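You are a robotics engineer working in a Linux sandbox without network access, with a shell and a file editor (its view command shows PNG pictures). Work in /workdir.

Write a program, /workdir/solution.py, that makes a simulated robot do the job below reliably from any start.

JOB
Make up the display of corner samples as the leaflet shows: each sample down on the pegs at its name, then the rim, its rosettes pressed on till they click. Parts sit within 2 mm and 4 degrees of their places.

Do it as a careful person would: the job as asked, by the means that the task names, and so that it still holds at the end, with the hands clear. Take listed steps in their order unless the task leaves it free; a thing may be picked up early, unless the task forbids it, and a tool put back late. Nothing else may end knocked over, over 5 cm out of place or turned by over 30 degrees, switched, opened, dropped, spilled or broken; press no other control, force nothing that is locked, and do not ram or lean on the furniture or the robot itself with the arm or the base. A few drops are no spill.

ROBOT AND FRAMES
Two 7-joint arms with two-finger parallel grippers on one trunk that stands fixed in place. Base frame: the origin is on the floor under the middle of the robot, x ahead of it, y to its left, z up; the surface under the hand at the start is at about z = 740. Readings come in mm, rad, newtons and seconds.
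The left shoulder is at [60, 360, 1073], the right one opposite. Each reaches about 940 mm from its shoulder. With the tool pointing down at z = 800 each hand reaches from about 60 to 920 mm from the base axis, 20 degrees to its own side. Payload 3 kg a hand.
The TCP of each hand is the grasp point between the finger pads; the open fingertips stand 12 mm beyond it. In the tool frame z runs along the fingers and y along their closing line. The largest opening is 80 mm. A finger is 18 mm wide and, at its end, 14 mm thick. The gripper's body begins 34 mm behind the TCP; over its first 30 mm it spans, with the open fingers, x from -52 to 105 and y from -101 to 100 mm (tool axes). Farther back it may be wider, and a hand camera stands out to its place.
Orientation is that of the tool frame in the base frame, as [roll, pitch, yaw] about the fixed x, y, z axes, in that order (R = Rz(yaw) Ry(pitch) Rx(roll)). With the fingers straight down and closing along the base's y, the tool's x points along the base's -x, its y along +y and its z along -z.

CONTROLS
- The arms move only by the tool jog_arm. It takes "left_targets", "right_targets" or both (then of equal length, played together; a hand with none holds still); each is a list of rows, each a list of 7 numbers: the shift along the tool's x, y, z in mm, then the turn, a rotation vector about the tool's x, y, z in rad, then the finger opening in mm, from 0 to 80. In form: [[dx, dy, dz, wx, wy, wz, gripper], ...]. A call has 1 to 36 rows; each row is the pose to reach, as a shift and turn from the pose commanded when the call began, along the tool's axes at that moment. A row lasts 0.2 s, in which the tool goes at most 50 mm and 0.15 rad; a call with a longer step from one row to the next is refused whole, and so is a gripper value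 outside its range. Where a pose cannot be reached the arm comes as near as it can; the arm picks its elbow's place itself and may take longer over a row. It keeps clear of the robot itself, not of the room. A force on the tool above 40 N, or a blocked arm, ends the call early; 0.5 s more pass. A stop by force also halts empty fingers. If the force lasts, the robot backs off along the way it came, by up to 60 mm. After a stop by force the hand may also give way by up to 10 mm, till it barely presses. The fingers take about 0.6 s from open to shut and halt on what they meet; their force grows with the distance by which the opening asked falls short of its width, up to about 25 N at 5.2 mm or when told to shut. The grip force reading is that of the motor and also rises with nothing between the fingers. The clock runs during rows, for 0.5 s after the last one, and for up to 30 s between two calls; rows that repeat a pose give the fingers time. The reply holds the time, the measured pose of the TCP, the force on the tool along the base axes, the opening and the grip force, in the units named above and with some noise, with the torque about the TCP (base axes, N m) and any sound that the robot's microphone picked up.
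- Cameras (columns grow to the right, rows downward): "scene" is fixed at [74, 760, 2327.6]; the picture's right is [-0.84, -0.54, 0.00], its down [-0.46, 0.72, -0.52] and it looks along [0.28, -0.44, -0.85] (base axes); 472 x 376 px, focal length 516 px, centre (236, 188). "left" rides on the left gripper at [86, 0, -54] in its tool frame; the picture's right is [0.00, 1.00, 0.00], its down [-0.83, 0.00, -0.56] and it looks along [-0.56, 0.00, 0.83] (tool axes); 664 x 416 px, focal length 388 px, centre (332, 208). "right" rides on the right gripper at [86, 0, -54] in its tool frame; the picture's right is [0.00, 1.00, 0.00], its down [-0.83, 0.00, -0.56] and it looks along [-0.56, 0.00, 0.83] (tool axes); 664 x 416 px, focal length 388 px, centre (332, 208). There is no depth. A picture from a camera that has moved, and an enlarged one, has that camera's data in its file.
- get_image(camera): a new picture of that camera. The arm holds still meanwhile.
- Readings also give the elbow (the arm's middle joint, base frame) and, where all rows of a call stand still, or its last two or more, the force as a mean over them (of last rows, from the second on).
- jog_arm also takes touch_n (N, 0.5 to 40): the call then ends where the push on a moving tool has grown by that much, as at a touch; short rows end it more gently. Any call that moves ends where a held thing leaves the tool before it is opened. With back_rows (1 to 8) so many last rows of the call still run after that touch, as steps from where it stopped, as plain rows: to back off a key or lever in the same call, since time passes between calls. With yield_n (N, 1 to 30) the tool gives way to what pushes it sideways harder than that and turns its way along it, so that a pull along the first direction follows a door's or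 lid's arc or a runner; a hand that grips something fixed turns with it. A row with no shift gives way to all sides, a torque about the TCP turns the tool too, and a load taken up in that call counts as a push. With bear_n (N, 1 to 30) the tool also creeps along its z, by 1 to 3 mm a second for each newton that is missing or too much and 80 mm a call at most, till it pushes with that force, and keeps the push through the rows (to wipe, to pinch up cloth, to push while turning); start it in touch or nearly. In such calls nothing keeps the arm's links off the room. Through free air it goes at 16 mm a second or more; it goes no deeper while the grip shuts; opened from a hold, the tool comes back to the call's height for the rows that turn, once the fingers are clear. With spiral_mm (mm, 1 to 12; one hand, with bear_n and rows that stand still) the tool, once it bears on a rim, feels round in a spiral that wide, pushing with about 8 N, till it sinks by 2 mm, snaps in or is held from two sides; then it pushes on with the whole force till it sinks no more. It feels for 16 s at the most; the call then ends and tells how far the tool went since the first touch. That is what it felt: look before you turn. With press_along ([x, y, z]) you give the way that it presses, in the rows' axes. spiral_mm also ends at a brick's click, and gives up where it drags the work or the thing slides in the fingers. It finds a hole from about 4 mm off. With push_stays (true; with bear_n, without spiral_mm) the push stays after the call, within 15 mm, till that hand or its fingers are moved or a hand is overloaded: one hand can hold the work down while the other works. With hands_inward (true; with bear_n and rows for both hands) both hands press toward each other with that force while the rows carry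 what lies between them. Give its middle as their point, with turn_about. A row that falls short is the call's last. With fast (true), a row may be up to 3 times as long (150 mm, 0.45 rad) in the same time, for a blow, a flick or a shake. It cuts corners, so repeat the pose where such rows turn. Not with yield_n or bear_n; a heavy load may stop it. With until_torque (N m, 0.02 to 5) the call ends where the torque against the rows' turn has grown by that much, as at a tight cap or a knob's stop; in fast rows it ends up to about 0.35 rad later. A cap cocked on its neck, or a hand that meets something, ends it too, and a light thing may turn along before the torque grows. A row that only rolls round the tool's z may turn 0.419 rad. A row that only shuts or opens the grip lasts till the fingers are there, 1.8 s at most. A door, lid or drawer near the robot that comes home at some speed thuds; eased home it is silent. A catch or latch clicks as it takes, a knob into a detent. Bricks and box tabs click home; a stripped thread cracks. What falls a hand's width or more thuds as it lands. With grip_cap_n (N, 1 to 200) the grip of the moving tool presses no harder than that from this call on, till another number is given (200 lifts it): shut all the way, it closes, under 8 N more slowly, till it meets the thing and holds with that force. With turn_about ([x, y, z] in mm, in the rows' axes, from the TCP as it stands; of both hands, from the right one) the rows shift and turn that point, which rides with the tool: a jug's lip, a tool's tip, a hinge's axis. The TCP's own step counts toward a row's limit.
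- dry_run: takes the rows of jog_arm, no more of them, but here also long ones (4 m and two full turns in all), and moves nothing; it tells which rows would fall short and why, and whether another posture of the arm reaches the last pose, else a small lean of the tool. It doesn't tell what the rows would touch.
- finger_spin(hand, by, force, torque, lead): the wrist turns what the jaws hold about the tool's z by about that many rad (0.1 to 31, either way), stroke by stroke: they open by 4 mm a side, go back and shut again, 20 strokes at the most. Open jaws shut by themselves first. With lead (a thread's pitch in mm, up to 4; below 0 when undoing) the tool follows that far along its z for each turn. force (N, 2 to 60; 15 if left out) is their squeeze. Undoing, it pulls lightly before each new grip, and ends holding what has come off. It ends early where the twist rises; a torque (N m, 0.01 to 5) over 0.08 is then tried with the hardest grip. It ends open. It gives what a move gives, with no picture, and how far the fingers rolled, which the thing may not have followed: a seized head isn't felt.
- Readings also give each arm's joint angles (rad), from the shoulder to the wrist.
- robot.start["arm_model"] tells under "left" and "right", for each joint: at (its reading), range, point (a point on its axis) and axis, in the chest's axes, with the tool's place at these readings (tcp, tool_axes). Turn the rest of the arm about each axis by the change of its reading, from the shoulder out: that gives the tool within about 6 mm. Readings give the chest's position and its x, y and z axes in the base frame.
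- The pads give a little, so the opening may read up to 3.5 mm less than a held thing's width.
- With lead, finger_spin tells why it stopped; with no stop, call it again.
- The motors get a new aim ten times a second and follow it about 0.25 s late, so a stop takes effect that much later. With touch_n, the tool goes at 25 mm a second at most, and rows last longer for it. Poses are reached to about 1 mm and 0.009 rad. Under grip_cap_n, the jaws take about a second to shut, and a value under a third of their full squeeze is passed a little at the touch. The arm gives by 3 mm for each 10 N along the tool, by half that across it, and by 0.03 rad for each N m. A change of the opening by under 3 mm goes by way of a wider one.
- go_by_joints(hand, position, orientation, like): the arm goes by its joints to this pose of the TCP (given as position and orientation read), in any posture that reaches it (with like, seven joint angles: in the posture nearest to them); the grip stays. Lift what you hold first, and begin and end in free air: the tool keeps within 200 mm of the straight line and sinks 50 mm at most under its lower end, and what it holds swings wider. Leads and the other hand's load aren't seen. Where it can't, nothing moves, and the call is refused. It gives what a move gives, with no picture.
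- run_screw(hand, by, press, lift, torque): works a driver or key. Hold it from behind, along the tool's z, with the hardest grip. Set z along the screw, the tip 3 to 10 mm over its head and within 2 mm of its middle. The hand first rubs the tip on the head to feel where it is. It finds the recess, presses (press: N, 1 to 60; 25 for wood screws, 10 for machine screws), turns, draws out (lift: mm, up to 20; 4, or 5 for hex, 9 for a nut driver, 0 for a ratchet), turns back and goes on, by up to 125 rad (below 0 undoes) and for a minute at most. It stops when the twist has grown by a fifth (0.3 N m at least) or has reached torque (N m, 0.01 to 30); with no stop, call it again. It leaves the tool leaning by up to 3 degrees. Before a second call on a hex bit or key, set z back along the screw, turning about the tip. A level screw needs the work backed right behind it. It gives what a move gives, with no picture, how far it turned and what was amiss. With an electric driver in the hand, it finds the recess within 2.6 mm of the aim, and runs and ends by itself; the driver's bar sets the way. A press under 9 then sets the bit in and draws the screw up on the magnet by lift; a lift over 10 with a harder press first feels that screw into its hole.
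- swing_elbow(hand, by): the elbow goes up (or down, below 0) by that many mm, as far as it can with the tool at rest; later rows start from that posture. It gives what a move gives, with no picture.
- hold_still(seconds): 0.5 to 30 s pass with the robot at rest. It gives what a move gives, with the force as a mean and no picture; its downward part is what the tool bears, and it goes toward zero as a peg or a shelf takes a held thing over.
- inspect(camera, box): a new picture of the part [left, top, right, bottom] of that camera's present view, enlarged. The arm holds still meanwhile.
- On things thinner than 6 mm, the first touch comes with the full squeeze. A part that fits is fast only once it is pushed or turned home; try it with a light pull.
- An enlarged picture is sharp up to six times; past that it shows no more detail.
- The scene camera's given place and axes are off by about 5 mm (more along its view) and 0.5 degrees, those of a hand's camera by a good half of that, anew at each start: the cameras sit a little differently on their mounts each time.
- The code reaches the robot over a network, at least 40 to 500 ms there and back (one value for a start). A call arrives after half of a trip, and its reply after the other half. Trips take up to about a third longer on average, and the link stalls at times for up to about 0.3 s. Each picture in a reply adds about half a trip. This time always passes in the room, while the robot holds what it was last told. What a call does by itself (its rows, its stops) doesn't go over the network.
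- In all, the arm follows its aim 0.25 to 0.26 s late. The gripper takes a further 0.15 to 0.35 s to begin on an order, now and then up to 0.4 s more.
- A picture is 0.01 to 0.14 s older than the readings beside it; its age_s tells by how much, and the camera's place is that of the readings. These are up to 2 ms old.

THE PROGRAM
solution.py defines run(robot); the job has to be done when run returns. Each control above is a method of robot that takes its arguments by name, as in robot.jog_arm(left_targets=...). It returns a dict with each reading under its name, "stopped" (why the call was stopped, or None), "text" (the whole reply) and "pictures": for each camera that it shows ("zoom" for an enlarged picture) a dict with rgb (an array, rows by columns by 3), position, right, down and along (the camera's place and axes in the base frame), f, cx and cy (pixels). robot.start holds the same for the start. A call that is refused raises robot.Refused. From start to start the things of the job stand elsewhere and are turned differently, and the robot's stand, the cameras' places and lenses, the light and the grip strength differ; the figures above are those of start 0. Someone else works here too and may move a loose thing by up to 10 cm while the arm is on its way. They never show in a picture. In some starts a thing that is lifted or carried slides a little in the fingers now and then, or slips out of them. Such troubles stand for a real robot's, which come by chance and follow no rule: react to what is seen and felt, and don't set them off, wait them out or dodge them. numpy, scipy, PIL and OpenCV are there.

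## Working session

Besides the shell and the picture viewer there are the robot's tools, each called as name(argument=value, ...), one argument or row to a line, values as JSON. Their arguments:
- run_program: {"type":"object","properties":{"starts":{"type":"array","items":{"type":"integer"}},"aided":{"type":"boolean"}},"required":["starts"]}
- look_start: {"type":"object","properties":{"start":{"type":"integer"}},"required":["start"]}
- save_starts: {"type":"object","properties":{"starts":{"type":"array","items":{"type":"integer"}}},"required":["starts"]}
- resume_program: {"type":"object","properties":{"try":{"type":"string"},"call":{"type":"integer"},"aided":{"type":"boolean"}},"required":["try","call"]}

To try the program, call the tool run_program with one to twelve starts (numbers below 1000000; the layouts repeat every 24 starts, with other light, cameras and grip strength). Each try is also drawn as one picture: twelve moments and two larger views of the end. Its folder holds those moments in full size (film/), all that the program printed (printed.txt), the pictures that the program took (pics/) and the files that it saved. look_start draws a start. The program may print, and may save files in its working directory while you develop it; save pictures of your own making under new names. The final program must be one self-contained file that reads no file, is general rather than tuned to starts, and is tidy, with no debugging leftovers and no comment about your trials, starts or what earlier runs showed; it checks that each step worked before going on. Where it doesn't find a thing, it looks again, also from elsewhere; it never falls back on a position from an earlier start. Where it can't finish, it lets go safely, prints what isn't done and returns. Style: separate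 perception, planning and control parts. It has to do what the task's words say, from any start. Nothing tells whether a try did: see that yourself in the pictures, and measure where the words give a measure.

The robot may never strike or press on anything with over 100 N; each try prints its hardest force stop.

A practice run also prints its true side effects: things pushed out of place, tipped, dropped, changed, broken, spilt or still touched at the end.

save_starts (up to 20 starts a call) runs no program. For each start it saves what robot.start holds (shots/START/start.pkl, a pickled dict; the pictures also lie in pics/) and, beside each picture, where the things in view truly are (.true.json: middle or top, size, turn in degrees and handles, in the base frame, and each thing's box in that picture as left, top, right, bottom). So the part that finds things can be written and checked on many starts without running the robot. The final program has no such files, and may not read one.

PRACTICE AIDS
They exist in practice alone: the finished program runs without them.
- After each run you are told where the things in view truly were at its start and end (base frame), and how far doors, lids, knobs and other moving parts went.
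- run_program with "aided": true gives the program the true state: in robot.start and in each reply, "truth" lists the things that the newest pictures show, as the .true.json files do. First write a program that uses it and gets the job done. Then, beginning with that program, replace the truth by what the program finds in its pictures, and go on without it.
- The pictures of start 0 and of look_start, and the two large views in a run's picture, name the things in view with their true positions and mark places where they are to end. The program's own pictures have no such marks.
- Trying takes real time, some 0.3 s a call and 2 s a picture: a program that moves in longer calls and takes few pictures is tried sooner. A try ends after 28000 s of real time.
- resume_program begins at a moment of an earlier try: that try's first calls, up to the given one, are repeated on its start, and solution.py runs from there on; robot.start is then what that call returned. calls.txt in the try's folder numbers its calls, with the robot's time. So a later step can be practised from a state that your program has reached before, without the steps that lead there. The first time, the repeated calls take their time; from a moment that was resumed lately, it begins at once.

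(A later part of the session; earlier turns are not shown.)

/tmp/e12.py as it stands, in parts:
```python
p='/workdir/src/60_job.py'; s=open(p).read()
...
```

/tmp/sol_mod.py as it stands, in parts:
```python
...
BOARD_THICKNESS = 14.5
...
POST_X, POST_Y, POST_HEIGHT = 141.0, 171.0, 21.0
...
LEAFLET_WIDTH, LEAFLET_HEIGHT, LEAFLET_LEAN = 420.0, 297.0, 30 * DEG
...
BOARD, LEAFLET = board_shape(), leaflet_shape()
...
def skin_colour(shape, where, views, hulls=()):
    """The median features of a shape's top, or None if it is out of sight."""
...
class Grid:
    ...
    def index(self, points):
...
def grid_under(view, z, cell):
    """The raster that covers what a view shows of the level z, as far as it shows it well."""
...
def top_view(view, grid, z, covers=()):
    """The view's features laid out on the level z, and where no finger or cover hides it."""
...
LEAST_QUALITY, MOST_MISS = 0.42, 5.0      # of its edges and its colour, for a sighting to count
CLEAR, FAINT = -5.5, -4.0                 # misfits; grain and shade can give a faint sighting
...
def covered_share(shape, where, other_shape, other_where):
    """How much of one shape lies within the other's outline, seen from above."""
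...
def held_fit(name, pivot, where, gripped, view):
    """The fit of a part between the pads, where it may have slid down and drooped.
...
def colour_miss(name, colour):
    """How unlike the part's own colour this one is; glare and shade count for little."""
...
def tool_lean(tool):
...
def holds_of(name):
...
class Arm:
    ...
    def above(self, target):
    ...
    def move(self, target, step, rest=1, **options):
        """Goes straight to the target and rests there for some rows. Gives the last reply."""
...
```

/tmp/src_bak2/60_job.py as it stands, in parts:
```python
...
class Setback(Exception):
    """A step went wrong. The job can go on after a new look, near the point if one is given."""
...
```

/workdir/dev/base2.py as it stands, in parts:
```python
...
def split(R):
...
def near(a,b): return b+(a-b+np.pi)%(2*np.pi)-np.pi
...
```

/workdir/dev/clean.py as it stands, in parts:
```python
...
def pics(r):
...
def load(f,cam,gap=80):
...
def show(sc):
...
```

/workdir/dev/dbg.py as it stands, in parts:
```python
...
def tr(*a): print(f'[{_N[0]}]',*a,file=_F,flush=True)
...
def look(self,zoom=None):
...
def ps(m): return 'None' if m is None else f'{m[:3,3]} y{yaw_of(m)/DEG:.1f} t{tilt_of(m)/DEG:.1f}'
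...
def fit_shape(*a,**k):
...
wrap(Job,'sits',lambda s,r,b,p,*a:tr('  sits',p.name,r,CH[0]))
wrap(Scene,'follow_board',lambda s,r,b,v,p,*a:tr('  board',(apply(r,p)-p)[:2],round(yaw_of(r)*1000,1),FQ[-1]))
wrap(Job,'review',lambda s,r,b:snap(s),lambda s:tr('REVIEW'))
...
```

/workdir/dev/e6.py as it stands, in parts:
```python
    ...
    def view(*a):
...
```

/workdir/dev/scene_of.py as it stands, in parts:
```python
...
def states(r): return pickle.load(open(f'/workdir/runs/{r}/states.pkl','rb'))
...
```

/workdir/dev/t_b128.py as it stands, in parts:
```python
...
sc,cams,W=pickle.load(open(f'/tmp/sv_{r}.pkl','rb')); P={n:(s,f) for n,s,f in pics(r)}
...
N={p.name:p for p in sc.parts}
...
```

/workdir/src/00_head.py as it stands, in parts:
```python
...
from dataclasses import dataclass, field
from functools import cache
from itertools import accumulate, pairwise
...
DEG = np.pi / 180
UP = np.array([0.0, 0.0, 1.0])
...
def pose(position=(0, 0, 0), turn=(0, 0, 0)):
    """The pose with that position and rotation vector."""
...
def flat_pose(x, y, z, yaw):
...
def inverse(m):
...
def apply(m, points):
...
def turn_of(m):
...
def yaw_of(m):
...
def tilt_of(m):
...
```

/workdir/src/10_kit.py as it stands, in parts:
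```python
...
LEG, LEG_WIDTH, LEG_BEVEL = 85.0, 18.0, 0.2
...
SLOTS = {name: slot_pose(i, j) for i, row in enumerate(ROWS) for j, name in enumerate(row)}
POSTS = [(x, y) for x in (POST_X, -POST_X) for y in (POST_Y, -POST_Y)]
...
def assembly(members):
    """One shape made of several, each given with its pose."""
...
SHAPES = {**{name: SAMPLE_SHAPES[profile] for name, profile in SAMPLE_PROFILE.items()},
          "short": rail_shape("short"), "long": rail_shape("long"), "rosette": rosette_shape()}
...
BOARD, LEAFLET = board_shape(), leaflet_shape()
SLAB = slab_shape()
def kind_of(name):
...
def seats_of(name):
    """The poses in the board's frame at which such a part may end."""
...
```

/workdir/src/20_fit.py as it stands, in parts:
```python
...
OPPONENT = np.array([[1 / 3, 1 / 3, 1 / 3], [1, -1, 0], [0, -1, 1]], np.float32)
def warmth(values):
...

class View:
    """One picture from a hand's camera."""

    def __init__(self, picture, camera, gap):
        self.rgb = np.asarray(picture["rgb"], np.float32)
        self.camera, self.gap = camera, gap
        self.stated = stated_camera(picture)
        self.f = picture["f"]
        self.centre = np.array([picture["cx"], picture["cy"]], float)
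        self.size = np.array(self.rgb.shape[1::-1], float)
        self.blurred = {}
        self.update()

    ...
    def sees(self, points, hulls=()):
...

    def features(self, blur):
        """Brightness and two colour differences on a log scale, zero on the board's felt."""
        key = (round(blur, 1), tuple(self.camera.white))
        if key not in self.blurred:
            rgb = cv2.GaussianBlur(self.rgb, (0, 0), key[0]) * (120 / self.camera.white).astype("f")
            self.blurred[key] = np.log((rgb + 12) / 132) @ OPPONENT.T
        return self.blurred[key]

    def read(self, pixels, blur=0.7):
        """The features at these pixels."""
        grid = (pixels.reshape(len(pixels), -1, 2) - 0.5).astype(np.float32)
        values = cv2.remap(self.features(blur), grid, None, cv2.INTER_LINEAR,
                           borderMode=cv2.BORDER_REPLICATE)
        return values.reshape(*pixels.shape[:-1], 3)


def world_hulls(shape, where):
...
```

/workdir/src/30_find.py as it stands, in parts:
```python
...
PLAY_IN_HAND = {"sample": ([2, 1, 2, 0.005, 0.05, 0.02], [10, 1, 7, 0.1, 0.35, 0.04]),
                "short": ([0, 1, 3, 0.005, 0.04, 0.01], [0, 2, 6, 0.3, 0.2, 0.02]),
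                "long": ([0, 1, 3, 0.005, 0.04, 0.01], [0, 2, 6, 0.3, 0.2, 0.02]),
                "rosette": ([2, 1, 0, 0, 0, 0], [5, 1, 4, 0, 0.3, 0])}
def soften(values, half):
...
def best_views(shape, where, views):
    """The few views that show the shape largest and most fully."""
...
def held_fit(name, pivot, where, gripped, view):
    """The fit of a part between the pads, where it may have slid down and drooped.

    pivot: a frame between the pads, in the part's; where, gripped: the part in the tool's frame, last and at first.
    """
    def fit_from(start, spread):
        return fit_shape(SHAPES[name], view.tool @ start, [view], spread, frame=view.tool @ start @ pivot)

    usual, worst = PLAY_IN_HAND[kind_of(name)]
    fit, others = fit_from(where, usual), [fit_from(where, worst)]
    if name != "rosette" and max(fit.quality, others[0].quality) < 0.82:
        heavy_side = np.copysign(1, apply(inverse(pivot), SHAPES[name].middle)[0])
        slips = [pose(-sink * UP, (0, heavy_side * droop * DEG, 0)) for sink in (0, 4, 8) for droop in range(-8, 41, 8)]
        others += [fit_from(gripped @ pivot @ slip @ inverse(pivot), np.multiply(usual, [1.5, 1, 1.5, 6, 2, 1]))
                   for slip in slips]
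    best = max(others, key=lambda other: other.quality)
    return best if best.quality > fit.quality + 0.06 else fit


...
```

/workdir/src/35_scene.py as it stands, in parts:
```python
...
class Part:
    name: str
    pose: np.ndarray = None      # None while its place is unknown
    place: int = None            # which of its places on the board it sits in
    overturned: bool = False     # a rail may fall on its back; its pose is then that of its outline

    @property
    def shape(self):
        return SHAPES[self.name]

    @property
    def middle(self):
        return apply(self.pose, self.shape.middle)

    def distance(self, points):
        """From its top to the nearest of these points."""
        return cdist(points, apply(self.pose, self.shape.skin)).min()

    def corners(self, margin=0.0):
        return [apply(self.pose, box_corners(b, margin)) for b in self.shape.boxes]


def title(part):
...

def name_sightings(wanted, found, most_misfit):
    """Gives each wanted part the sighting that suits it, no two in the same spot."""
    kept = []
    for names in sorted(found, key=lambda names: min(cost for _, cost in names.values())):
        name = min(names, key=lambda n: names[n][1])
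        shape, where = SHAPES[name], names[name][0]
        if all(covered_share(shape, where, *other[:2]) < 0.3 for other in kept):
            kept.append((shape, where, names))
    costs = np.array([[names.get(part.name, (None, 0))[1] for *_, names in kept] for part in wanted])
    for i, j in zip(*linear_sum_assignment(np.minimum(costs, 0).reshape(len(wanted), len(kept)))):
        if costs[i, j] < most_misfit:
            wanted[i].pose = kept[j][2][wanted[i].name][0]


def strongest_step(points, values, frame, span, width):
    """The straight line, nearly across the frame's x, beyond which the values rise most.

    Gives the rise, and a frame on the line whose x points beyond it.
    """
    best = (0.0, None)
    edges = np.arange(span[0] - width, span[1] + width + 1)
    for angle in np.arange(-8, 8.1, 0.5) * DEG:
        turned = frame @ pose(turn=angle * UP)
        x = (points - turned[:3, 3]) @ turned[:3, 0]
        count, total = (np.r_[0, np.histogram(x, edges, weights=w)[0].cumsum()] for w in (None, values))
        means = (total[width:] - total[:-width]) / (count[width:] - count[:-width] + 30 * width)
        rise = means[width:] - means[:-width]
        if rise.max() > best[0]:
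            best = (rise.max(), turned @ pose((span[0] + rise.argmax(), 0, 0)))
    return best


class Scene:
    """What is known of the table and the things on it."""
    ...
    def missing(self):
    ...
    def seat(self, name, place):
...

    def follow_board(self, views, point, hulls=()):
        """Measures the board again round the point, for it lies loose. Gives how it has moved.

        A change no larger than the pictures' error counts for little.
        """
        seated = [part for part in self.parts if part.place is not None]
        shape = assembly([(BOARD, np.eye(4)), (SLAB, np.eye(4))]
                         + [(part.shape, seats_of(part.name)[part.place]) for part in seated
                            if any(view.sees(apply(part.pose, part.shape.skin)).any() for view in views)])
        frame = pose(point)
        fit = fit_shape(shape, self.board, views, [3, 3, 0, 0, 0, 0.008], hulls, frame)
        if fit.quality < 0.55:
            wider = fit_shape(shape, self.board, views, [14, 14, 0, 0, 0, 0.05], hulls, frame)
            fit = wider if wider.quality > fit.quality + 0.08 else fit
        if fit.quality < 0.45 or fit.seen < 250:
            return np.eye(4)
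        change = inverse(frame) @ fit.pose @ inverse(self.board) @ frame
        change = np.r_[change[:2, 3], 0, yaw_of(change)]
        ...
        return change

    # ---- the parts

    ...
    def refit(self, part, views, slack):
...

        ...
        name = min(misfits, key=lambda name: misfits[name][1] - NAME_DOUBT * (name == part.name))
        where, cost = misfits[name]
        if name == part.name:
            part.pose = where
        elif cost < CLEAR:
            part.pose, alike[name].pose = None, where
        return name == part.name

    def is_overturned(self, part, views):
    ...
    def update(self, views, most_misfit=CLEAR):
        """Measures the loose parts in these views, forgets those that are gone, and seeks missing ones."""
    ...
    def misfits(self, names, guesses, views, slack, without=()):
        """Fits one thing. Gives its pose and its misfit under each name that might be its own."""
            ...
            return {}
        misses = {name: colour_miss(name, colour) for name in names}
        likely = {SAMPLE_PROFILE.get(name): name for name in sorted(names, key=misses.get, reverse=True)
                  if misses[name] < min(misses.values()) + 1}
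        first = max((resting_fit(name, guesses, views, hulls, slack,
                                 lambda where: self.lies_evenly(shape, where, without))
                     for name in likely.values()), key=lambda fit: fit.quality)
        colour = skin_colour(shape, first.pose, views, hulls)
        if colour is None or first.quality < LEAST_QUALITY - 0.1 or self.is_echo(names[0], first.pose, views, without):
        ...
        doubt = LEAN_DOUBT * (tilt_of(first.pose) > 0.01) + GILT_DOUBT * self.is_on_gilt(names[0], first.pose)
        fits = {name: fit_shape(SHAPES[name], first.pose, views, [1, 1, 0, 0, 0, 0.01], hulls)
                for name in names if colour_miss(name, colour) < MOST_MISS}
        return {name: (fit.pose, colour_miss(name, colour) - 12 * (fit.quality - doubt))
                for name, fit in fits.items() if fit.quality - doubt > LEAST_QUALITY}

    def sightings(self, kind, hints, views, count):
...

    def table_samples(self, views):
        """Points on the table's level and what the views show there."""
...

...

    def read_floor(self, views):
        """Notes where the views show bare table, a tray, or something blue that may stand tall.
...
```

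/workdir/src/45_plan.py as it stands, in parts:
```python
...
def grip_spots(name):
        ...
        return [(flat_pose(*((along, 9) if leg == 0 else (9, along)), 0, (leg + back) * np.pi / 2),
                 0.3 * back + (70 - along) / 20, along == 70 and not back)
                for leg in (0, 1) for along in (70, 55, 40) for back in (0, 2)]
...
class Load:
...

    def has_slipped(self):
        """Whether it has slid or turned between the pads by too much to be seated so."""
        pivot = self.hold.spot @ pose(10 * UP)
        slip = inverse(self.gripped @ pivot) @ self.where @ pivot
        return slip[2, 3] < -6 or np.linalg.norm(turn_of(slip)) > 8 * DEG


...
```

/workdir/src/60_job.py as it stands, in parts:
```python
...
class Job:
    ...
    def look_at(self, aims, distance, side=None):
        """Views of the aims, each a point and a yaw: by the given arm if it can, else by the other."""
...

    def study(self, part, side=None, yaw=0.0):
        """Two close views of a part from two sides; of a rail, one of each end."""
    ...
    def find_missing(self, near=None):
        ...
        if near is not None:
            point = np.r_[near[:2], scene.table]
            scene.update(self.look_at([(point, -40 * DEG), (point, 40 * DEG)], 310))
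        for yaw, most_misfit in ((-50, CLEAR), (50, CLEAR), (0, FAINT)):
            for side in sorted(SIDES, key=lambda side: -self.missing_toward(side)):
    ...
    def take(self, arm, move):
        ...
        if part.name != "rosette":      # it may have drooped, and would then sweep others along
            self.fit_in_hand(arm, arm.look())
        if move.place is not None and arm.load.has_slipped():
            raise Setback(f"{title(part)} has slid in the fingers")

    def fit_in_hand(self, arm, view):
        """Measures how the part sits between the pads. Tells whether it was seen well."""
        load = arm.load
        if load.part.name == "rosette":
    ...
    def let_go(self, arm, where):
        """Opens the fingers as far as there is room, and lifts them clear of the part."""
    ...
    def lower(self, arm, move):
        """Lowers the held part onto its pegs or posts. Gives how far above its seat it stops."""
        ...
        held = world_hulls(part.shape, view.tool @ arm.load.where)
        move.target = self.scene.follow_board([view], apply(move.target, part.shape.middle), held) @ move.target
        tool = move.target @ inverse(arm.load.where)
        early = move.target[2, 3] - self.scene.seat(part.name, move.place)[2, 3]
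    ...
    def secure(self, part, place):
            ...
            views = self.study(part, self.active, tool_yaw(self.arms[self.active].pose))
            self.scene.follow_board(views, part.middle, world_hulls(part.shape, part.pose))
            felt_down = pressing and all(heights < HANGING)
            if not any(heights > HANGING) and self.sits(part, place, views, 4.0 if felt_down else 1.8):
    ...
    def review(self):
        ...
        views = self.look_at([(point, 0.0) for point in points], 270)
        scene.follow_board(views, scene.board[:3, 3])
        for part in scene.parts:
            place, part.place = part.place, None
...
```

```bash
cd /workdir; python3 - <<'E'
import re
def sub(f,a,b,n=1):
    s=open(f).read(); assert s.count(a)>=1,(f,a); assert n!=1 or s.count(a)==1,(f,a,s.count(a)); open(f,'w').write(s.replace(a,b))
# ---- memory
sub('src/00_head.py','from functools import cache','from functools import cache, lru_cache')
sub('src/20_fit.py','''class View:
    """One picture''','''@lru_cache(maxsize=20)
def features_of(view, blur, white):
    """Brightness and two colour differences on a log scale, zero on the board's felt."""
    rgb = cv2.GaussianBlur(np.float32(view.rgb), (0, 0), blur) * (120 / np.float32(white))
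    return np.log((rgb + 12) / 132) @ OPPONENT.T


class View:
    """One picture''')
sub('src/20_fit.py','self.rgb = np.asarray(picture["rgb"], np.float32)','self.rgb = np.asarray(picture["rgb"])')
sub('src/20_fit.py','        self.blurred = {}\n','')
s=open('src/20_fit.py').read(); a=s.index('    def features(self, blur):'); b=s.index('    def read(self'); open('src/20_fit.py','w').write(s[:a]+s[b:])
sub('src/20_fit.py','''        values = cv2.remap(self.features(blur), grid, None, cv2.INTER_LINEAR,
                           borderMode=cv2.BORDER_REPLICATE)
''','''        features = features_of(self, round(blur, 1), tuple(self.camera.white))
        values = cv2.remap(features, grid, None, cv2.INTER_LINEAR, borderMode=cv2.BORDER_REPLICATE)
''')
# ---- droop
sub('src/30_find.py','''    usual, worst = PLAY_IN_HAND[kind_of(name)]
    fit, others = fit_from(where, usual), [fit_from(where, worst)]
    if name != "rosette" and max(fit.quality, others[0].quality) < 0.82:
        heavy_side = np.copysign(1, apply(inverse(pivot), SHAPES[name].middle)[0])
        slips = [pose(-sink * UP, (0, heavy_side * droop * DEG, 0)) for sink in (0, 4, 8) for droop in range(-8, 41, 8)]
''','''    def worth(fit):       # a few edges may fit by chance
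        return fit.quality * fit.seen / (fit.seen + 40)

    usual, worst = PLAY_IN_HAND[kind_of(name)]
    fit, others = fit_from(where, usual), [fit_from(where, worst)]
    if name != "rosette" and max(worth(fit), worth(others[0])) < 0.73:
        heavy_side = np.copysign(1, apply(inverse(pivot), SHAPES[name].middle)[0])
        droops = heavy_side * np.arange(-8, 89 if name in SLOTS else 41, 8) * DEG
        slips = [pose(-sink * UP, (0, droop, 0)) for sink in (0, 4, 8) for droop in droops]
''')
sub('src/30_find.py','''    best = max(others, key=lambda other: other.quality)
    return best if best.quality > fit.quality + 0.06 else fit''','''    best = max(others, key=worth)
    return best if worth(best) > worth(fit) + 0.05 else fit''')
sub('src/45_plan.py','''    def has_slipped(self):
        """Whether it has slid or turned between the pads by too much to be seated so."""
        pivot = self.hold.spot @ pose(10 * UP)
        slip = inverse(self.gripped @ pivot) @ self.where @ pivot
        return slip[2, 3] < -6 or np.linalg.norm(turn_of(slip)) > 8 * DEG
''','''    @property
    def slip(self):
        """How it has moved between the pads, in the gripped spot's frame."""
        pivot = self.hold.spot @ pose(10 * UP)
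        return inverse(self.gripped @ pivot) @ self.where @ pivot

    def has_slipped(self):
        """Whether it has slid or turned between the pads by too much to be seated so."""
        return self.slip[2, 3] < -6 or np.linalg.norm(turn_of(self.slip)) > 8 * DEG
''')
sub('src/45_plan.py','0.3 * back + (70 - along) / 20','0.7 * back + (70 - along) / 20')
sub('src/60_job.py','''            self.fit_in_hand(arm, arm.look())
        if move.place is not None and arm.load.has_slipped():
''','''            self.fit_in_hand(arm, arm.look())
        if part.name in SLOTS and tilt_of(arm.load.slip) > 25 * DEG:
            arm.lower(arm.above(pick.tool), touch=4)
            self.let_go(arm, part.pose)
            raise Setback(f"{title(part)} tipped in the fingers and was put back", part.middle)
        if move.place is not None and arm.load.has_slipped():
''')
# ---- board
s=open('src/35_scene.py').read(); a=s.index('    def follow_board('); b=s.index('    # ---- the parts')
s=s[:a]+'''    def laden_board(self, views):
        """The shape of the board with those seated parts that the views show."""
        return assembly([(BOARD, np.eye(4)), (SLAB, np.eye(4))]
                        + [(part.shape, seats_of(part.name)[part.place]) for part in self.parts
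                           if part.place is not None
                           and any(view.sees(apply(part.pose, part.shape.skin)).any() for view in views)])

    def board_fit(self, views, point, hulls=()):
        shape = self.laden_board(views)
        fit = fit_shape(shape, self.board, views, [3, 3, 0, 0, 0, 0.008], hulls, pose(point))
        if fit.quality >= 0.55:
            return fit
        wider = fit_shape(shape, self.board, views, [14, 14, 0, 0, 0, 0.05], hulls, pose(point))
        return wider if wider.quality > fit.quality + 0.08 else fit

    def move_board(self, where):
        self.board = where
        for part in self.parts:
            if part.place is not None:
                part.pose = self.seat(part.name, part.place)

    def follow_board(self, views, point, hulls=()):
        """Measures the board again round the point, for it lies loose. Gives how it has moved; None if far.

        A change no larger than the pictures' error counts for little.
        """
        fit, frame = self.board_fit(views, point, hulls), pose(point)
        if fit.quality < 0.45 or fit.seen < 250:
            return None if is_refuted(fit) else np.eye(4)
        change = inverse(frame) @ fit.pose @ inverse(self.board) @ frame
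        change = np.r_[change[:2, 3], 0, yaw_of(change)]
        change = frame @ flat_pose(*change * soften(np.linalg.norm(change * [1, 1, 0, 100]), 1.3)) @ inverse(frame)
        self.move_board(change @ self.board)
        return change

    def seek_board(self, views):
        """Seeks the board all round its last place, if these views show that it has been pushed away."""
        views = best_views(BOARD, self.board, views)
        if not views or not is_refuted(self.board_fit(views, self.board[:3, 3])):
            return
        shape, shifts, spread = self.laden_board(views), range(-100, 101, 25), [14, 14, 0, 0, 0, 0.05]
        fits = [fit_shape(shape, self.board @ flat_pose(x, y, 0, turn * DEG), views[:1], spread)
                for x in shifts for y in shifts for turn in range(-20, 21, 5) if np.hypot(x, y) < 110]
        fits = sorted(fits, key=lambda fit: -fit.quality * (fit.seen > 500))[:6]
        best = max((fit_shape(shape, fit.pose, views, spread) for fit in fits), key=lambda fit: fit.quality)
        if best.quality > 0.45:
            self.move_board(flat_pose(*best.pose[:2, 3], self.board[2, 3], yaw_of(best.pose)))

'''+s[b:]
open('src/35_scene.py','w').write(s)
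sub('src/35_scene.py','''def name_sightings(''','''def is_refuted(fit):
    """Whether the pictures plainly show that the board does not lie so."""
    return fit.seen > 250 and fit.quality < 0.36


def name_sightings(''')
sub('src/60_job.py','''        move.target = self.scene.follow_board([view], apply(move.target, part.shape.middle), held) @ move.target
''','''        change = self.scene.follow_board([view], apply(move.target, part.shape.middle), held)
        if change is None:
            raise Setback("the board is not where it was", self.scene.board[:3, 3])
        move.target = change @ move.target
''')
sub('src/60_job.py','''            self.scene.follow_board(views, part.middle, world_hulls(part.shape, part.pose))
''','''            if self.scene.follow_board(views, part.middle, world_hulls(part.shape, part.pose)) is None:
                self.scene.seek_board(self.look_round(self.scene.board[:3, 3]))
                part.pose = self.scene.seat(part.name, place)
                continue
''')
sub('src/60_job.py','''        scene.follow_board(views, scene.board[:3, 3])
''','''        scene.seek_board(views)
        scene.follow_board(views, scene.board[:3, 3])
''')
sub('src/60_job.py','''            point = np.r_[near[:2], scene.table]
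            scene.update(self.look_at([(point, -40 * DEG), (point, 40 * DEG)], 310))
''','''            views = self.look_round(near)
            scene.seek_board(views)
            scene.update(views)
''')
sub('src/60_job.py','''    def study(self, part''','''    def look_round(self, point):
        """Two wider views of the table round that point."""
        point = np.r_[point[:2], self.scene.table]
        return self.look_at([(point, -40 * DEG), (point, 40 * DEG)], 310)

    def study(self, part''')
sub('dev/dbg.py',"tr('  board',(apply(r,p)-p)[:2],round(yaw_of(r)*1000,1),FQ[-1]))","tr('  board',None if r is None else ((apply(r,p)-p)[:2],round(yaw_of(r)*1000,1)),FQ[-1]))\nwrap(Scene,'seek_board',lambda s,r,b,v:tr('  seek_board',ps(b),ps(s.board),FQ),lambda s,v:s.board)")
E
grep -n "def assembly" -A16 src/10_kit.py; grep -n "def board_shape" -A32 src/10_kit.py; grep -n "^class Shape" -A45 src/10_kit.py; grep -n "rgb" src/*.py
```

```text
199:def assembly(members):
200-    """One shape made of several, each given with its pose."""
201-    shape = Shape(0)
202-    for member, where in members:
203-        rows = np.array(member.edge_rows)
204-        turned = (rows[:, 3:12].reshape(-1, 3, 3) @ where[:3, :3].T).reshape(-1, 9)
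205-        shape.edge_rows += np.c_[apply(where, rows[:, :3]), turned, rows[:, 12:]].tolist()
206-        shape.hulls += [moved_planes(where, planes) for planes in member.hulls]
207-    return shape.done()
208-
209-
210-def leaflet_shape():
211-    """Its lower edges. The origin is where its plane meets the table, x away from the reader."""
212-    shape = Shape(8.0)
213-    slope = np.array([np.sin(LEAFLET_LEAN), 0, np.cos(LEAFLET_LEAN)])
214-    shape.add_print([rise * slope + (0, side * LEAFLET_WIDTH / 2, 0)
215-                     for side, rise in ((1, 120), (1, 4.5), (-1, 4.5), (-1, 120))], closed=False)
171:def board_shape():
172-    """Its edges are the printed outlines, less the stretches that labels and pegs cover."""
173-    pins = [(x, y, POST_HEIGHT) for x, y in POSTS]
174-    pins += [apply(slot, peg) for slot in SLOTS.values()
175-             for peg in ((PEG_AT, 9, PEG_HEIGHT), (9, PEG_AT, PEG_HEIGHT))]
176-    slab = box((-POST_X - 11, POST_X + 11), (-POST_Y - 11, POST_Y + 11), (-BOARD_THICKNESS, 0))
177-    shape = Shape(4.0, [slab] + [box((x - 3, x + 3), (y - 3, y + 3), (0, z)) for x, y, z in pins])
178-    w = LEG_WIDTH
179-    lines = [((0, 2), (0, 83)), ((w, 22), (w, 52)), ((w, 70), (w, 83)), ((2, LEG), (16, LEG)),
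180-             ((2, 0), (9, 0)), ((68, 0), (83, 0)), ((70, w), (83, w)), ((LEG, 2), (LEG, 16))]
181-    for slot in SLOTS.values():
182-        for line in lines:
183-            shape.add_print(apply(slot, np.c_[np.array(line), [0, 0]]), closed=False)
184-    return shape.done()
185-
186-
187-def slab_shape():
188-    """The upper edges of the board and of its felt, and its posts and pegs."""
189-    shape = Shape(3.0)
190-    for inset, z in ((0.4, -0.5), (RAIL_WIDTH, 0)):
191-        corners = (BOARD.boxes[0, 3:5] - inset) * [(1, 1), (-1, 1), (-1, -1), (1, -1)]
192-        shape.add_print(np.c_[corners, np.full(4, z)])
193-    for x, y, _, radius, _, half in BOARD.boxes[1:]:
194-        shape.add_loft([circle(x, y, 2 * half - drop, radius - inset, 12)
195-                        for drop, inset in ((2 * half, 0), (2, 0), (0, 1.3))])
196-    return shape.done()
197-
198-
199-def assembly(members):
200-    """One shape made of several, each given with its pose."""
201-    shape = Shape(0)
202-    for member, where in members:
203-        rows = np.array(member.edge_rows)
46:class Shape:
47-    """A body in its own frame: points on its edges, convex hulls that hide, boxes that collide."""
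48-
49-    def __init__(self, spacing, boxes=(), middle=(0, 0, 0)):
50-        self.spacing = spacing
51-        self.boxes = np.array(boxes, float).reshape(-1, 6)
52-        self.middle = np.array(middle, float)
53-        self.hulls = []
54-        self.skin = np.zeros((0, 3))        # points on top, where its colour is read
55-        self.edge_rows = []
56-
57-    def add_edge(self, a, b, normal_1, normal_2, printed=False):
58-        a, b = np.asarray(a, float), np.asarray(b, float)
59-        length = np.linalg.norm(b - a)
60-        count = max(1, round(length / self.spacing))
61-        sharp = printed or np.dot(normal_1, normal_2) < np.cos(40 * DEG)
62-        for k in range(count):
63-            self.edge_rows.append([*(a + (b - a) * (k + 0.5) / count), *((b - a) / length),
64-                                   *normal_1, *normal_2, length / count, sharp])
65-
66-    def add_print(self, corners, closed=True, normal=UP):
67-        """Lines drawn on a face."""
68-        ends = list(corners[1:]) + ([corners[0]] if closed else [])
69-        for a, b in zip(corners, ends):
70-            self.add_edge(a, b, normal, normal, printed=True)
71-
72-    def add_loft(self, rings):
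73-        """The solid through these rings, which run anticlockwise seen from the last one."""
74-        rings = np.asarray(rings, float)
75-        after = np.roll(rings, -1, axis=1)
76-        sides = unit(np.cross(after[1:] - rings[:-1], rings[1:] - after[:-1]))
77-        caps = unit(np.cross(rings, after).sum(1))
78-        faces = np.concatenate([np.broadcast_to(-caps[0], sides[:1].shape), sides,
79-                                np.broadcast_to(caps[-1], sides[:1].shape)])
80-        for i, ring in enumerate(rings):
81-            for j, point in enumerate(ring):
82-                self.add_edge(point, after[i, j], faces[i, j], faces[i + 1, j])
83-                if i + 1 < len(rings):
84-                    self.add_edge(point, rings[i + 1, j], sides[i, j], sides[i, j - 1])
85-
86-    def done(self):
87-        table = np.array(self.edge_rows)
88-        self.points, self.tangents = table[:, 0:3], table[:, 3:6]
89-        self.normals = table[:, 6:12].reshape(-1, 2, 3)
90-        self.lengths, self.sharp = table[:, 12], table[:, 13] > 0
91-        self.weights = self.lengths.copy()
src/20_fit.py:33:    rgb = cv2.GaussianBlur(np.float32(view.rgb), (0, 0), blur) * (120 / np.float32(white))
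src/20_fit.py:34:    return np.log((rgb + 12) / 132) @ OPPONENT.T
src/20_fit.py:41:        self.rgb = np.asarray(picture["rgb"])
src/20_fit.py:46:        self.size = np.array(self.rgb.shape[1::-1], float)
src/25_board.py:36:    clear = np.ones(view.rgb.shape[:2], np.uint8)
src/25_board.py:85:    return view.rgb[pixels[:, 1], pixels[:, 0]]
```

```bash
cd /workdir; python3 - <<'E'
def sub(f,a,b,n=1):
    s=open(f).read(); assert s.count(a)==1,(f,a,s.count(a)); open(f,'w').write(s.replace(a,b))
sub('src/10_kit.py','''    w = LEG_WIDTH
    lines = [((0, 2)''','''    shape.skin = np.array([slot[:3, 3] for slot in SLOTS.values()] + [(x, y, 0) for x, y in POSTS])
    w = LEG_WIDTH
    lines = [((0, 2)''')
# ---- names
sub('src/35_scene.py','''    overturned: bool = False     # a rail may fall on its back; its pose is then that of its outline
''','''    overturned: bool = False     # a rail may fall on its back; its pose is then that of its outline
    misfits: dict = field(default_factory=dict)      # under each name that it might bear, as last seen

    def note(self, sighting):
        """Takes over a sighting: a pose and a misfit under each name."""
        self.pose, self.misfits = sighting[self.name][0], {name: cost for name, (_, cost) in sighting.items()}
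''')
s=open('src/35_scene.py').read(); a=s.index('def name_sightings('); b=s.index('def strongest_step(')
s=s[:a]+'''def name_sightings(parts, found, most_misfit):
    """Gives each missing part the sighting that suits it, no two in the same spot.

    A known part that was taken for another gives its place up, if its own is among the sightings.
    """
    kept = []
    for names in sorted(found, key=lambda names: min(cost for _, cost in names.values())):
        name = min(names, key=lambda n: names[n][1])
        shape, where = SHAPES[name], names[name][0]
        if all(covered_share(shape, where, *other[:2]) < 0.3 for other in kept):
            kept.append((shape, where, names))
    known = [part for part in parts if part.pose is not None]
    sightings = [{name: (part.pose, cost) for name, cost in {part.name: CLEAR, **part.misfits}.items()}
                 for part in known] + [names for *_, names in kept]
    costs = np.array([[names.get(part.name, (None, 0))[1] for names in sightings] for part in parts])
    costs = np.where(costs < most_misfit, costs, 0).reshape(len(parts), len(sightings))
    for j, part in enumerate(known):
        costs[:, j] *= 0.9
        costs[parts.index(part), j] = min(costs[:, j].min(), CLEAR)
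    chosen = dict(zip(*linear_sum_assignment(costs)))
    for i, part in enumerate(parts):
        part.pose = None
        if i in chosen and costs[i, chosen[i]] < 0:
            part.note(sightings[chosen[i]])


'''+s[b:]
open('src/35_scene.py','w').write(s)
E
grep -n "name_sightings\|wanted" src/35_scene.py
```

```text
50:def name_sightings(parts, found, most_misfit):
342:            wanted = [part for part in self.missing() if kind_of(part.name) in group]
343:            name_sightings(wanted, found, most_misfit)
```

```bash
cd /workdir; python3 - <<'E'
def sub(f,a,b,n=1):
    s=open(f).read(); assert s.count(a)==1,(f,a,s.count(a)); open(f,'w').write(s.replace(a,b))
sub('src/35_scene.py','''            wanted = [part for part in self.missing() if kind_of(part.name) in group]
            name_sightings(wanted, found, most_misfit)''','''            name_sightings([part for part in self.parts if kind_of(part.name) in group and part.place is None
                            and (part.pose is None or part.name in SLOTS)], found, most_misfit)''')
sub('src/35_scene.py','''        where, cost = misfits[name]
        if name == part.name:
            part.pose = where
        elif cost < CLEAR:
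            part.pose, alike[name].pose = None, where
''','''        if name == part.name:
            part.note(misfits)
        elif misfits[name][1] < CLEAR:
            part.pose = None
            alike[name].note(misfits)
''')
sub('src/35_scene.py','''    for j, part in enumerate(known):
        costs[:, j] *= 0.9
        costs[parts.index(part), j] = min(costs[:, j].min(), CLEAR)
''','''    for j, part in enumerate(known):      # in doubt, it keeps its name
        costs[parts.index(part), j] = min(costs[:, j].min(), CLEAR) - 0.3
''')
sub('src/35_scene.py','''        fits = {name: fit_shape(SHAPES[name], first.pose, views, [1, 1, 0, 0, 0, 0.01], hulls)
                for name in names if colour_miss(name, colour) < MOST_MISS}
        return {name: (fit.pose, colour_miss(name, colour) - 12 * (fit.quality - doubt))
                for name, fit in fits.items() if fit.quality - doubt > LEAST_QUALITY}
''','''        misses = {name: colour_miss(name, colour) for name in names}
        fair_miss = min(misses.values()) + 1      # beyond this a miss counts twice
        fits = {name: fit_shape(SHAPES[name], first.pose, views, [1, 1, 0, 0, 0, 0.01], hulls)
                for name in names if misses[name] < MOST_MISS}
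        return {name: (fit.pose, max(misses[name], 2 * misses[name] - fair_miss) - 12 * (fit.quality - doubt))
                for name, fit in fits.items() if fit.quality - doubt > LEAST_QUALITY}
''')
E
cat > dev/t_col.py <<'E'
from scene_of import *
import collections
D=collections.defaultdict(list)
for r in '040_start26 040_start28 040_start29 040_start30 040_start32 040_start46 040_start73 041_start34 041_start36 041_start37 041_start38 041_start39 041_start43 041_start45 041_start47 041_start55'.split():
    st=states(r)
    if not st: continue
    V=views(r)[:15]; W=[V[i] for i in (1,5,6,7,8,12,13,14)]
    for n,w,_ in st[min(st)]['parts']:
        if n in SLOTS and w is not None:
            for v in best_views(SHAPES[n],w,W):
                c=skin_colour(SHAPES[n],w,[v])
                if c is not None:
                    m={k:colour_miss(k,c) for k in SLOTS}; D[n].append((m[n]-min(m.values()),m[n]))
for n,a in D.items(): a=np.array(a); print(n,len(a),np.percentile(a[:,0],[50,90,100]),np.percentile(a[:,1],[50,90,100]))
E
cat > dev/t_b128b.py <<'E'
from t_b128 import *
import resource
for ns in ((213,215),(220,222)):
    b=sc.board; t0=time.time(); sc.seek_board(V(*ns)); print(ns,N['gold'].middle,apply(N['gold'].pose,(42.5,42.5,0)),yaw_of(sc.board)/DEG,time.time()-t0,sc.follow_board(V(*ns),sc.board[:3,3]) is None,flush=True); sc.move_board(b)
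v=V(208,gap=18)[0]
for h in holds_of('walnut'):
    if abs(h.spot[0,3]-70)<.1 and abs(tool_lean(h.tool)).max()<.01 and not h.exact:
        g=inverse(h.tool); piv=h.spot@pose(10*UP); t0=time.time(); f=held_fit('walnut',piv,g,g,v); print(h.spot[:2,3],round(f.quality,2),f.seen,turn_of(inverse(g@piv)@inverse(v.tool)@f.pose@piv)/DEG,time.time()-t0)
E
rm /tmp/sv_*.pkl; (timeout 500 dev/py t_col.py > /tmp/a.txt 2>&1; timeout 300 dev/py clean.py 051_start125 >> /tmp/a.txt 2>&1 ) & sleep 3; timeout 500 dev/py t_b128b.py; wait; cat /tmp/a.txt
```

```text
(213, 215) [666.57  36.77 762.98] [669.83  16.52 753.98] 9.145295766934828 78.59250497817993 False
(220, 222) [667.27  34.37 762.98] [670.51  14.12 753.98] 9.098850354436738 79.44971823692322 False
[70.  9.] 0.82 53.264847999653014 [ 0.16  4.42 -0.13] 0.8066112995147705
gold 48 [0.   0.74 3.08] [0.51 1.76 3.84]
black 53 [0.   0.   0.38] [0.99 1.46 1.83]
red 56 [0. 0. 0.] [0.31 0.65 0.87]
white 59 [0.   0.   0.23] [0.81 0.96 1.21]
green 48 [0. 0. 0.] [0.58 1.12 1.47]
walnut 38 [0. 0. 0.] [0.52 0.75 1.19]
blue 32 [0. 0. 0.] [0.64 0.87 1.13]
silver 47 [0.   0.19 0.35] [0.88 1.29 1.62]
orange 48 [0.   1.09 1.67] [1.63 3.17 3.34]
plum 62 [0. 0. 0.] [0.34 0.54 0.78]
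pine 61 [0. 0. 0.] [0.35 0.52 0.79]
pink 46 [0. 0. 0.] [0.37 0.54 0.64]
   gold (array([598., 178., 762.]), 134, 0) None
   black (array([ 699., -396.,  762.]), 135, 0) None
   red (array([735., 176., 762.]), 134, 0) None
   white (array([ 906., -411.,  751.]), -36, 0) None
   green (array([ 563., -395.,  762.]), 135, 0) None
   walnut (array([689., 177., 762.]), 134, 0) None
   blue (array([ 654., -395.,  762.]), 135, 0) None
   silver (array([552., 178., 762.]), 134, 0) None
   orange (array([ 608., -395.,  765.]), 136, 3) None
   plum (array([780., 176., 762.]), 134, 0) None
   pine (array([ 745., -395.,  762.]), 135, 0) None
   pink (array([644., 177., 762.]), 134, 0) None
   short (array([670., 272., 760.]), -1, 0) None
   short (array([691., 373., 760.]), 156, 0) None
   long (array([ 679., -490.,  760.]), 0, 0) None
   long (array([ 605., -561.,  759.]), 169, 17) None
   rosette (array([819., 223., 759.]), 0, 0) None
   rosette (array([819., 129., 759.]), 0, 0) None
   rosette (array([ 815., -369.,  759.]), 0, 0) None
   rosette (array([ 902., -498.,  748.]), 0, 0) None
87.56078219413757 529.42
```

```bash
cd /workdir; timeout 300 dev/py t_mem.py
```

```text
import (105, 105)
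find_board [21, 41] (142, 153)
calibrate [61, 75] (188, 187)
find_surroundings [106, 342] (264, 512)
outline_hints [102, 141] (265, 512)
read_floor [102, 161] (321, 512)
heights [108, 114] (321, 512)
```

```bash
cd /workdir; python3 - <<'E'
s=open('src/35_scene.py').read(); a=s.index('    def table_samples('); b=s.index('    def read_floor(')
s=s[:a]+'''    def cells_seen_from(self, frame):
        """The x and the y of the grid's cells in that frame."""
        x, y = (low + np.arange(count) for low, count in zip(self.grid.low, self.grid.shape))
        return [np.add.outer(row[0] * x, row[1] * y + row[3]) for row in inverse(frame)[:2]]

    def table_samples(self, views, xs, ys):
        """Points on the table's level, within these spans in the board's frame, and what the views show there."""
        points, values = [], []
        for view in views:
            grid = grid_under(view, self.table, 1.7)
            seen, valid = top_view(view, grid, self.table)
            cells = grid.points(self.table)[valid]
            x, y, _ = apply(inverse(self.board), cells).T
            within = (min(xs) < x) & (x < max(xs)) & (min(ys) < y) & (y < max(ys))
            points.append(cells[within])
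            values.append(seen[valid][within])
        return np.vstack(points), np.vstack(values)

    def find_leaflet(self, views):
        points, values = self.table_samples(views, (POST_X, np.inf), (-2 * POST_Y, 2 * POST_Y))
        values -= self.table_colour
        paper = (values[:, 1:].sum(1) > 0.1) & (warmth(values) < 0.3) & (values[:, 0] > -0.2)
        middle = abs(apply(inverse(self.board), points)[:, 1]) < POST_Y
        rise, foot = strongest_step(points[middle], paper[middle] * 1.0, self.board, (165, 380), 10)
        if rise <= 0.25:
            return
        depth, along, _ = apply(inverse(foot), points[paper]).T
        along = along[(depth > 2) & (depth < 10)]
        centre = max(range(-120, 120, 2), key=lambda c: (abs(along - c) < LEAFLET_WIDTH / 2).sum())
        self.leaflet = foot @ pose((0, centre, -BOARD_THICKNESS))
        for spread in ([12, 40, 0, 0, 0, 0.06], [3, 6, 0, 0, 0, 0.02]):
            self.leaflet = fit_shape(LEAFLET, self.leaflet, views, spread).pose
        depth, along = self.cells_seen_from(self.leaflet)
        under = (depth > 0) & (abs(along) < LEAFLET_WIDTH / 2 + 1)
        self.fixed[under] = self.table + np.minimum(depth[under] / np.tan(LEAFLET_LEAN),
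                                                    LEAFLET_HEIGHT * np.cos(LEAFLET_LEAN))

    def find_wall(self, views, side):
        """A wall on that side of the board: a straight line beyond which all is cooler and paler."""
        points, values = self.table_samples(views, (-np.inf, POST_X + 100), (side * 2 * POST_Y, side * np.inf))
        values -= self.table_colour
        plain, paleness = np.abs(values[:, 1:]).max(1) < 0.15, values[:, 0] - 2 * warmth(values)
        rise, foot = strongest_step(points[plain], -warmth(values[plain]),
                                    self.board @ pose(turn=side * np.pi / 2 * UP), (450, 750), 20)
        if rise < 0.02:
            return
        beyond = apply(inverse(foot), points)[:, 0]
        wall, table = (abs(beyond - middle) < 10 for middle in (10, -10))
        if (min((wall & plain).sum(), (table & plain).sum()) > 500 and plain[wall].mean() > 0.7
                and np.median(paleness[wall]) - np.median(paleness[table & plain]) > 0.2):
            self.fixed[self.cells_seen_from(foot)[0] > 0] = self.TALL

    def find_surroundings(self, views):
        """The table's colour in front of the board, the leaflet behind it, and walls beside it."""
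        self.table_colour = np.median(self.table_samples(views, (-260, -165), (-250, 250))[1], axis=0)
        self.find_leaflet(views)
        for side in (1, -1):
            self.find_wall(views, side)
        self.fixed[-1] = self.TALL

'''+s[b:]
open('src/35_scene.py','w').write(s)
E
sed -i 's/@lru_cache(maxsize=20)/@lru_cache(maxsize=14)/' src/20_fit.py
cat > dev/t_sur3.py <<'E'
from clean import *
import resource
sc0,cams,W=pickle.load(open('/tmp/sv_051_start125.pkl','rb'))
sc=Scene(sc0.board); sc.find_surroundings(W); print(abs(sc.fixed-sc0.fixed).max(),(abs(sc.fixed-sc0.fixed)>.01).sum(),(sc.fixed>1400).sum(),sc.table_colour-sc0.table_colour,resource.getrusage(0).ru_maxrss//1000)
# the naming deadlock: walnut holds the white sample's place
r='051_start125'; sc=sc0; P={n:(s,f) for n,s,f in pics(r)}
def V(*ns,gap=40): return [load(P[n][1],cams[P[n][0]],gap) for n in ns]
N={p.name:p for p in sc.parts}
def put(n,x,y,yaw,z=0): N[n].pose=flat_pose(x,y,sc.table+z,yaw*DEG)@pose((-42.5,-42.5,0))
for n in ('gold','black','red'): N[n].place=0; N[n].pose=sc.seat(n,0)
put('green',410,-161,90); put('blue',411,-325,180); put('silver',405,79,135); put('orange',359,-71,135); put('pink',299,49,135)
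print({k:round(float(v),1) for k,v in N['white'].misfits.items()})
N['walnut'].pose,N['walnut'].misfits,N['white'].pose=N['white'].pose,{'walnut':-5.7,'white':-5.2,'pine':-5.6},None
for ns in ([n for n in P if 274<n<290],[n for n in P if 290<n<306]):
    t0=time.time(); sc.update(V(*ns)); print(ns,time.time()-t0,resource.getrusage(0).ru_maxrss//1000); show(sc) 
    if not sc.missing(): break
E
timeout 400 dev/py t_sur3.py | grep -v "rosette\|short\|long"
```

```text
742.1923 2 197527 [0. 0. 0.] 255
{'pine': -4.2, 'silver': -4.7, 'walnut': -3.9, 'white': -5.2}
[276, 278, 280, 282, 284, 286, 288] 24.274758100509644 278
   gold (array([721.,  -6., 766.]), -135, 0) 0
   black (array([721., -52., 766.]), -135, 0) 0
   red (array([721., -97., 766.]), -135, 0) 0
   white None None
   green (array([ 424., -174.,  751.]), 90, 0) None
   walnut (array([600., 183., 762.]), 138, 0) None
   blue (array([ 426., -310.,  751.]), 180, 0) None
   silver (array([426.,  80., 751.]), 135, 0) None
   orange (array([380., -70., 751.]), 135, 0) None
   plum (array([779., 177., 762.]), 134, 0) None
   pine (array([ 745., -395.,  762.]), 135, 0) None
   pink (array([319.,  50., 751.]), 135, 0) None
[292, 294, 296, 298, 300, 302, 304] 22.105388164520264 303
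   gold (array([721.,  -6., 766.]), -135, 0) 0
   black (array([721., -52., 766.]), -135, 0) 0
   red (array([721., -97., 766.]), -135, 0) 0
   white None None
   green (array([ 425., -176.,  751.]), 89, 0) None
   walnut (array([600., 183., 762.]), 138, 0) None
   blue (array([ 426., -310.,  751.]), 180, 0) None
   silver (array([426.,  80., 751.]), 135, 0) None
   orange (array([381., -70., 751.]), 136, 0) None
   plum (array([779., 177., 762.]), 134, 0) None
   pine (array([ 746., -396.,  762.]), 135, 0) None
   pink (array([319.,  50., 751.]), 135, 0) None
```

```bash
cd /workdir; python3 - <<'E'
s=open('src/35_scene.py').read(); a=s.index('    known = [part for part in parts if part.pose is not None]'); b=s.index('def strongest_step(')
s=s[:a]+'''    known = [part for part in parts if part.pose is not None]
    sightings = [{name: (part.pose, cost) for name, cost in part.misfits.items() if cost < FAINT}
                 | {part.name: (part.pose, min([CLEAR, *part.misfits.values()]))} for part in known]
    sightings += [{name: seen for name, seen in names.items() if seen[1] < most_misfit} for *_, names in kept]
    costs = np.array([[names.get(part.name, (None, 0))[1] for names in sightings] for part in parts])
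    costs = costs.reshape(len(parts), len(sightings))
    for j, part in enumerate(known):
        costs[parts.index(part), j] -= 0.3      # in doubt, it keeps its name
        part.pose = None
    for i, j in zip(*linear_sum_assignment(costs)):
        if costs[i, j] < 0:
            parts[i].note(sightings[j])


'''+s[b:]
open('src/35_scene.py','w').write(s)
E
sed -n 44,76p src/35_scene.py; timeout 400 dev/py t_sur3.py | grep -v "rosette\|short\|long" | grep "white\|walnut\|^\["; awk 'length>120{print FILENAME": "FNR}' src/*.py
```

```text
def is_refuted(fit):
    """Whether the pictures plainly show that the board does not lie so."""
    return fit.seen > 250 and fit.quality < 0.36


def name_sightings(parts, found, most_misfit):
    """Gives each missing part the sighting that suits it, no two in the same spot.

    A known part that was taken for another gives its place up, if its own is among the sightings.
    """
    kept = []
    for names in sorted(found, key=lambda names: min(cost for _, cost in names.values())):
        name = min(names, key=lambda n: names[n][1])
        shape, where = SHAPES[name], names[name][0]
        if all(covered_share(shape, where, *other[:2]) < 0.3 for other in kept):
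            kept.append((shape, where, names))
    known = [part for part in parts if part.pose is not None]
    sightings = [{name: (part.pose, cost) for name, cost in part.misfits.items() if cost < FAINT}
                 | {part.name: (part.pose, min([CLEAR, *part.misfits.values()]))} for part in known]
    sightings += [{name: seen for name, seen in names.items() if seen[1] < most_misfit} for *_, names in kept]
    costs = np.array([[names.get(part.name, (None, 0))[1] for names in sightings] for part in parts])
    costs = costs.reshape(len(parts), len(sightings))
    for j, part in enumerate(known):
        costs[parts.index(part), j] -= 0.3      # in doubt, it keeps its name
        part.pose = None
    for i, j in zip(*linear_sum_assignment(costs)):
        if costs[i, j] < 0:
            parts[i].note(sightings[j])


def strongest_step(points, values, frame, span, width):
    """The straight line, nearly across the frame's x, beyond which the values rise most.
{'pine': -4.2, 'silver': -4.7, 'walnut': -3.9, 'white': -5.2}
[276, 278, 280, 282, 284, 286, 288] 22.372366428375244 296
   white (array([ 906., -411.,  751.]), -36, 0) None
   walnut (array([600., 183., 762.]), 138, 0) None
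```

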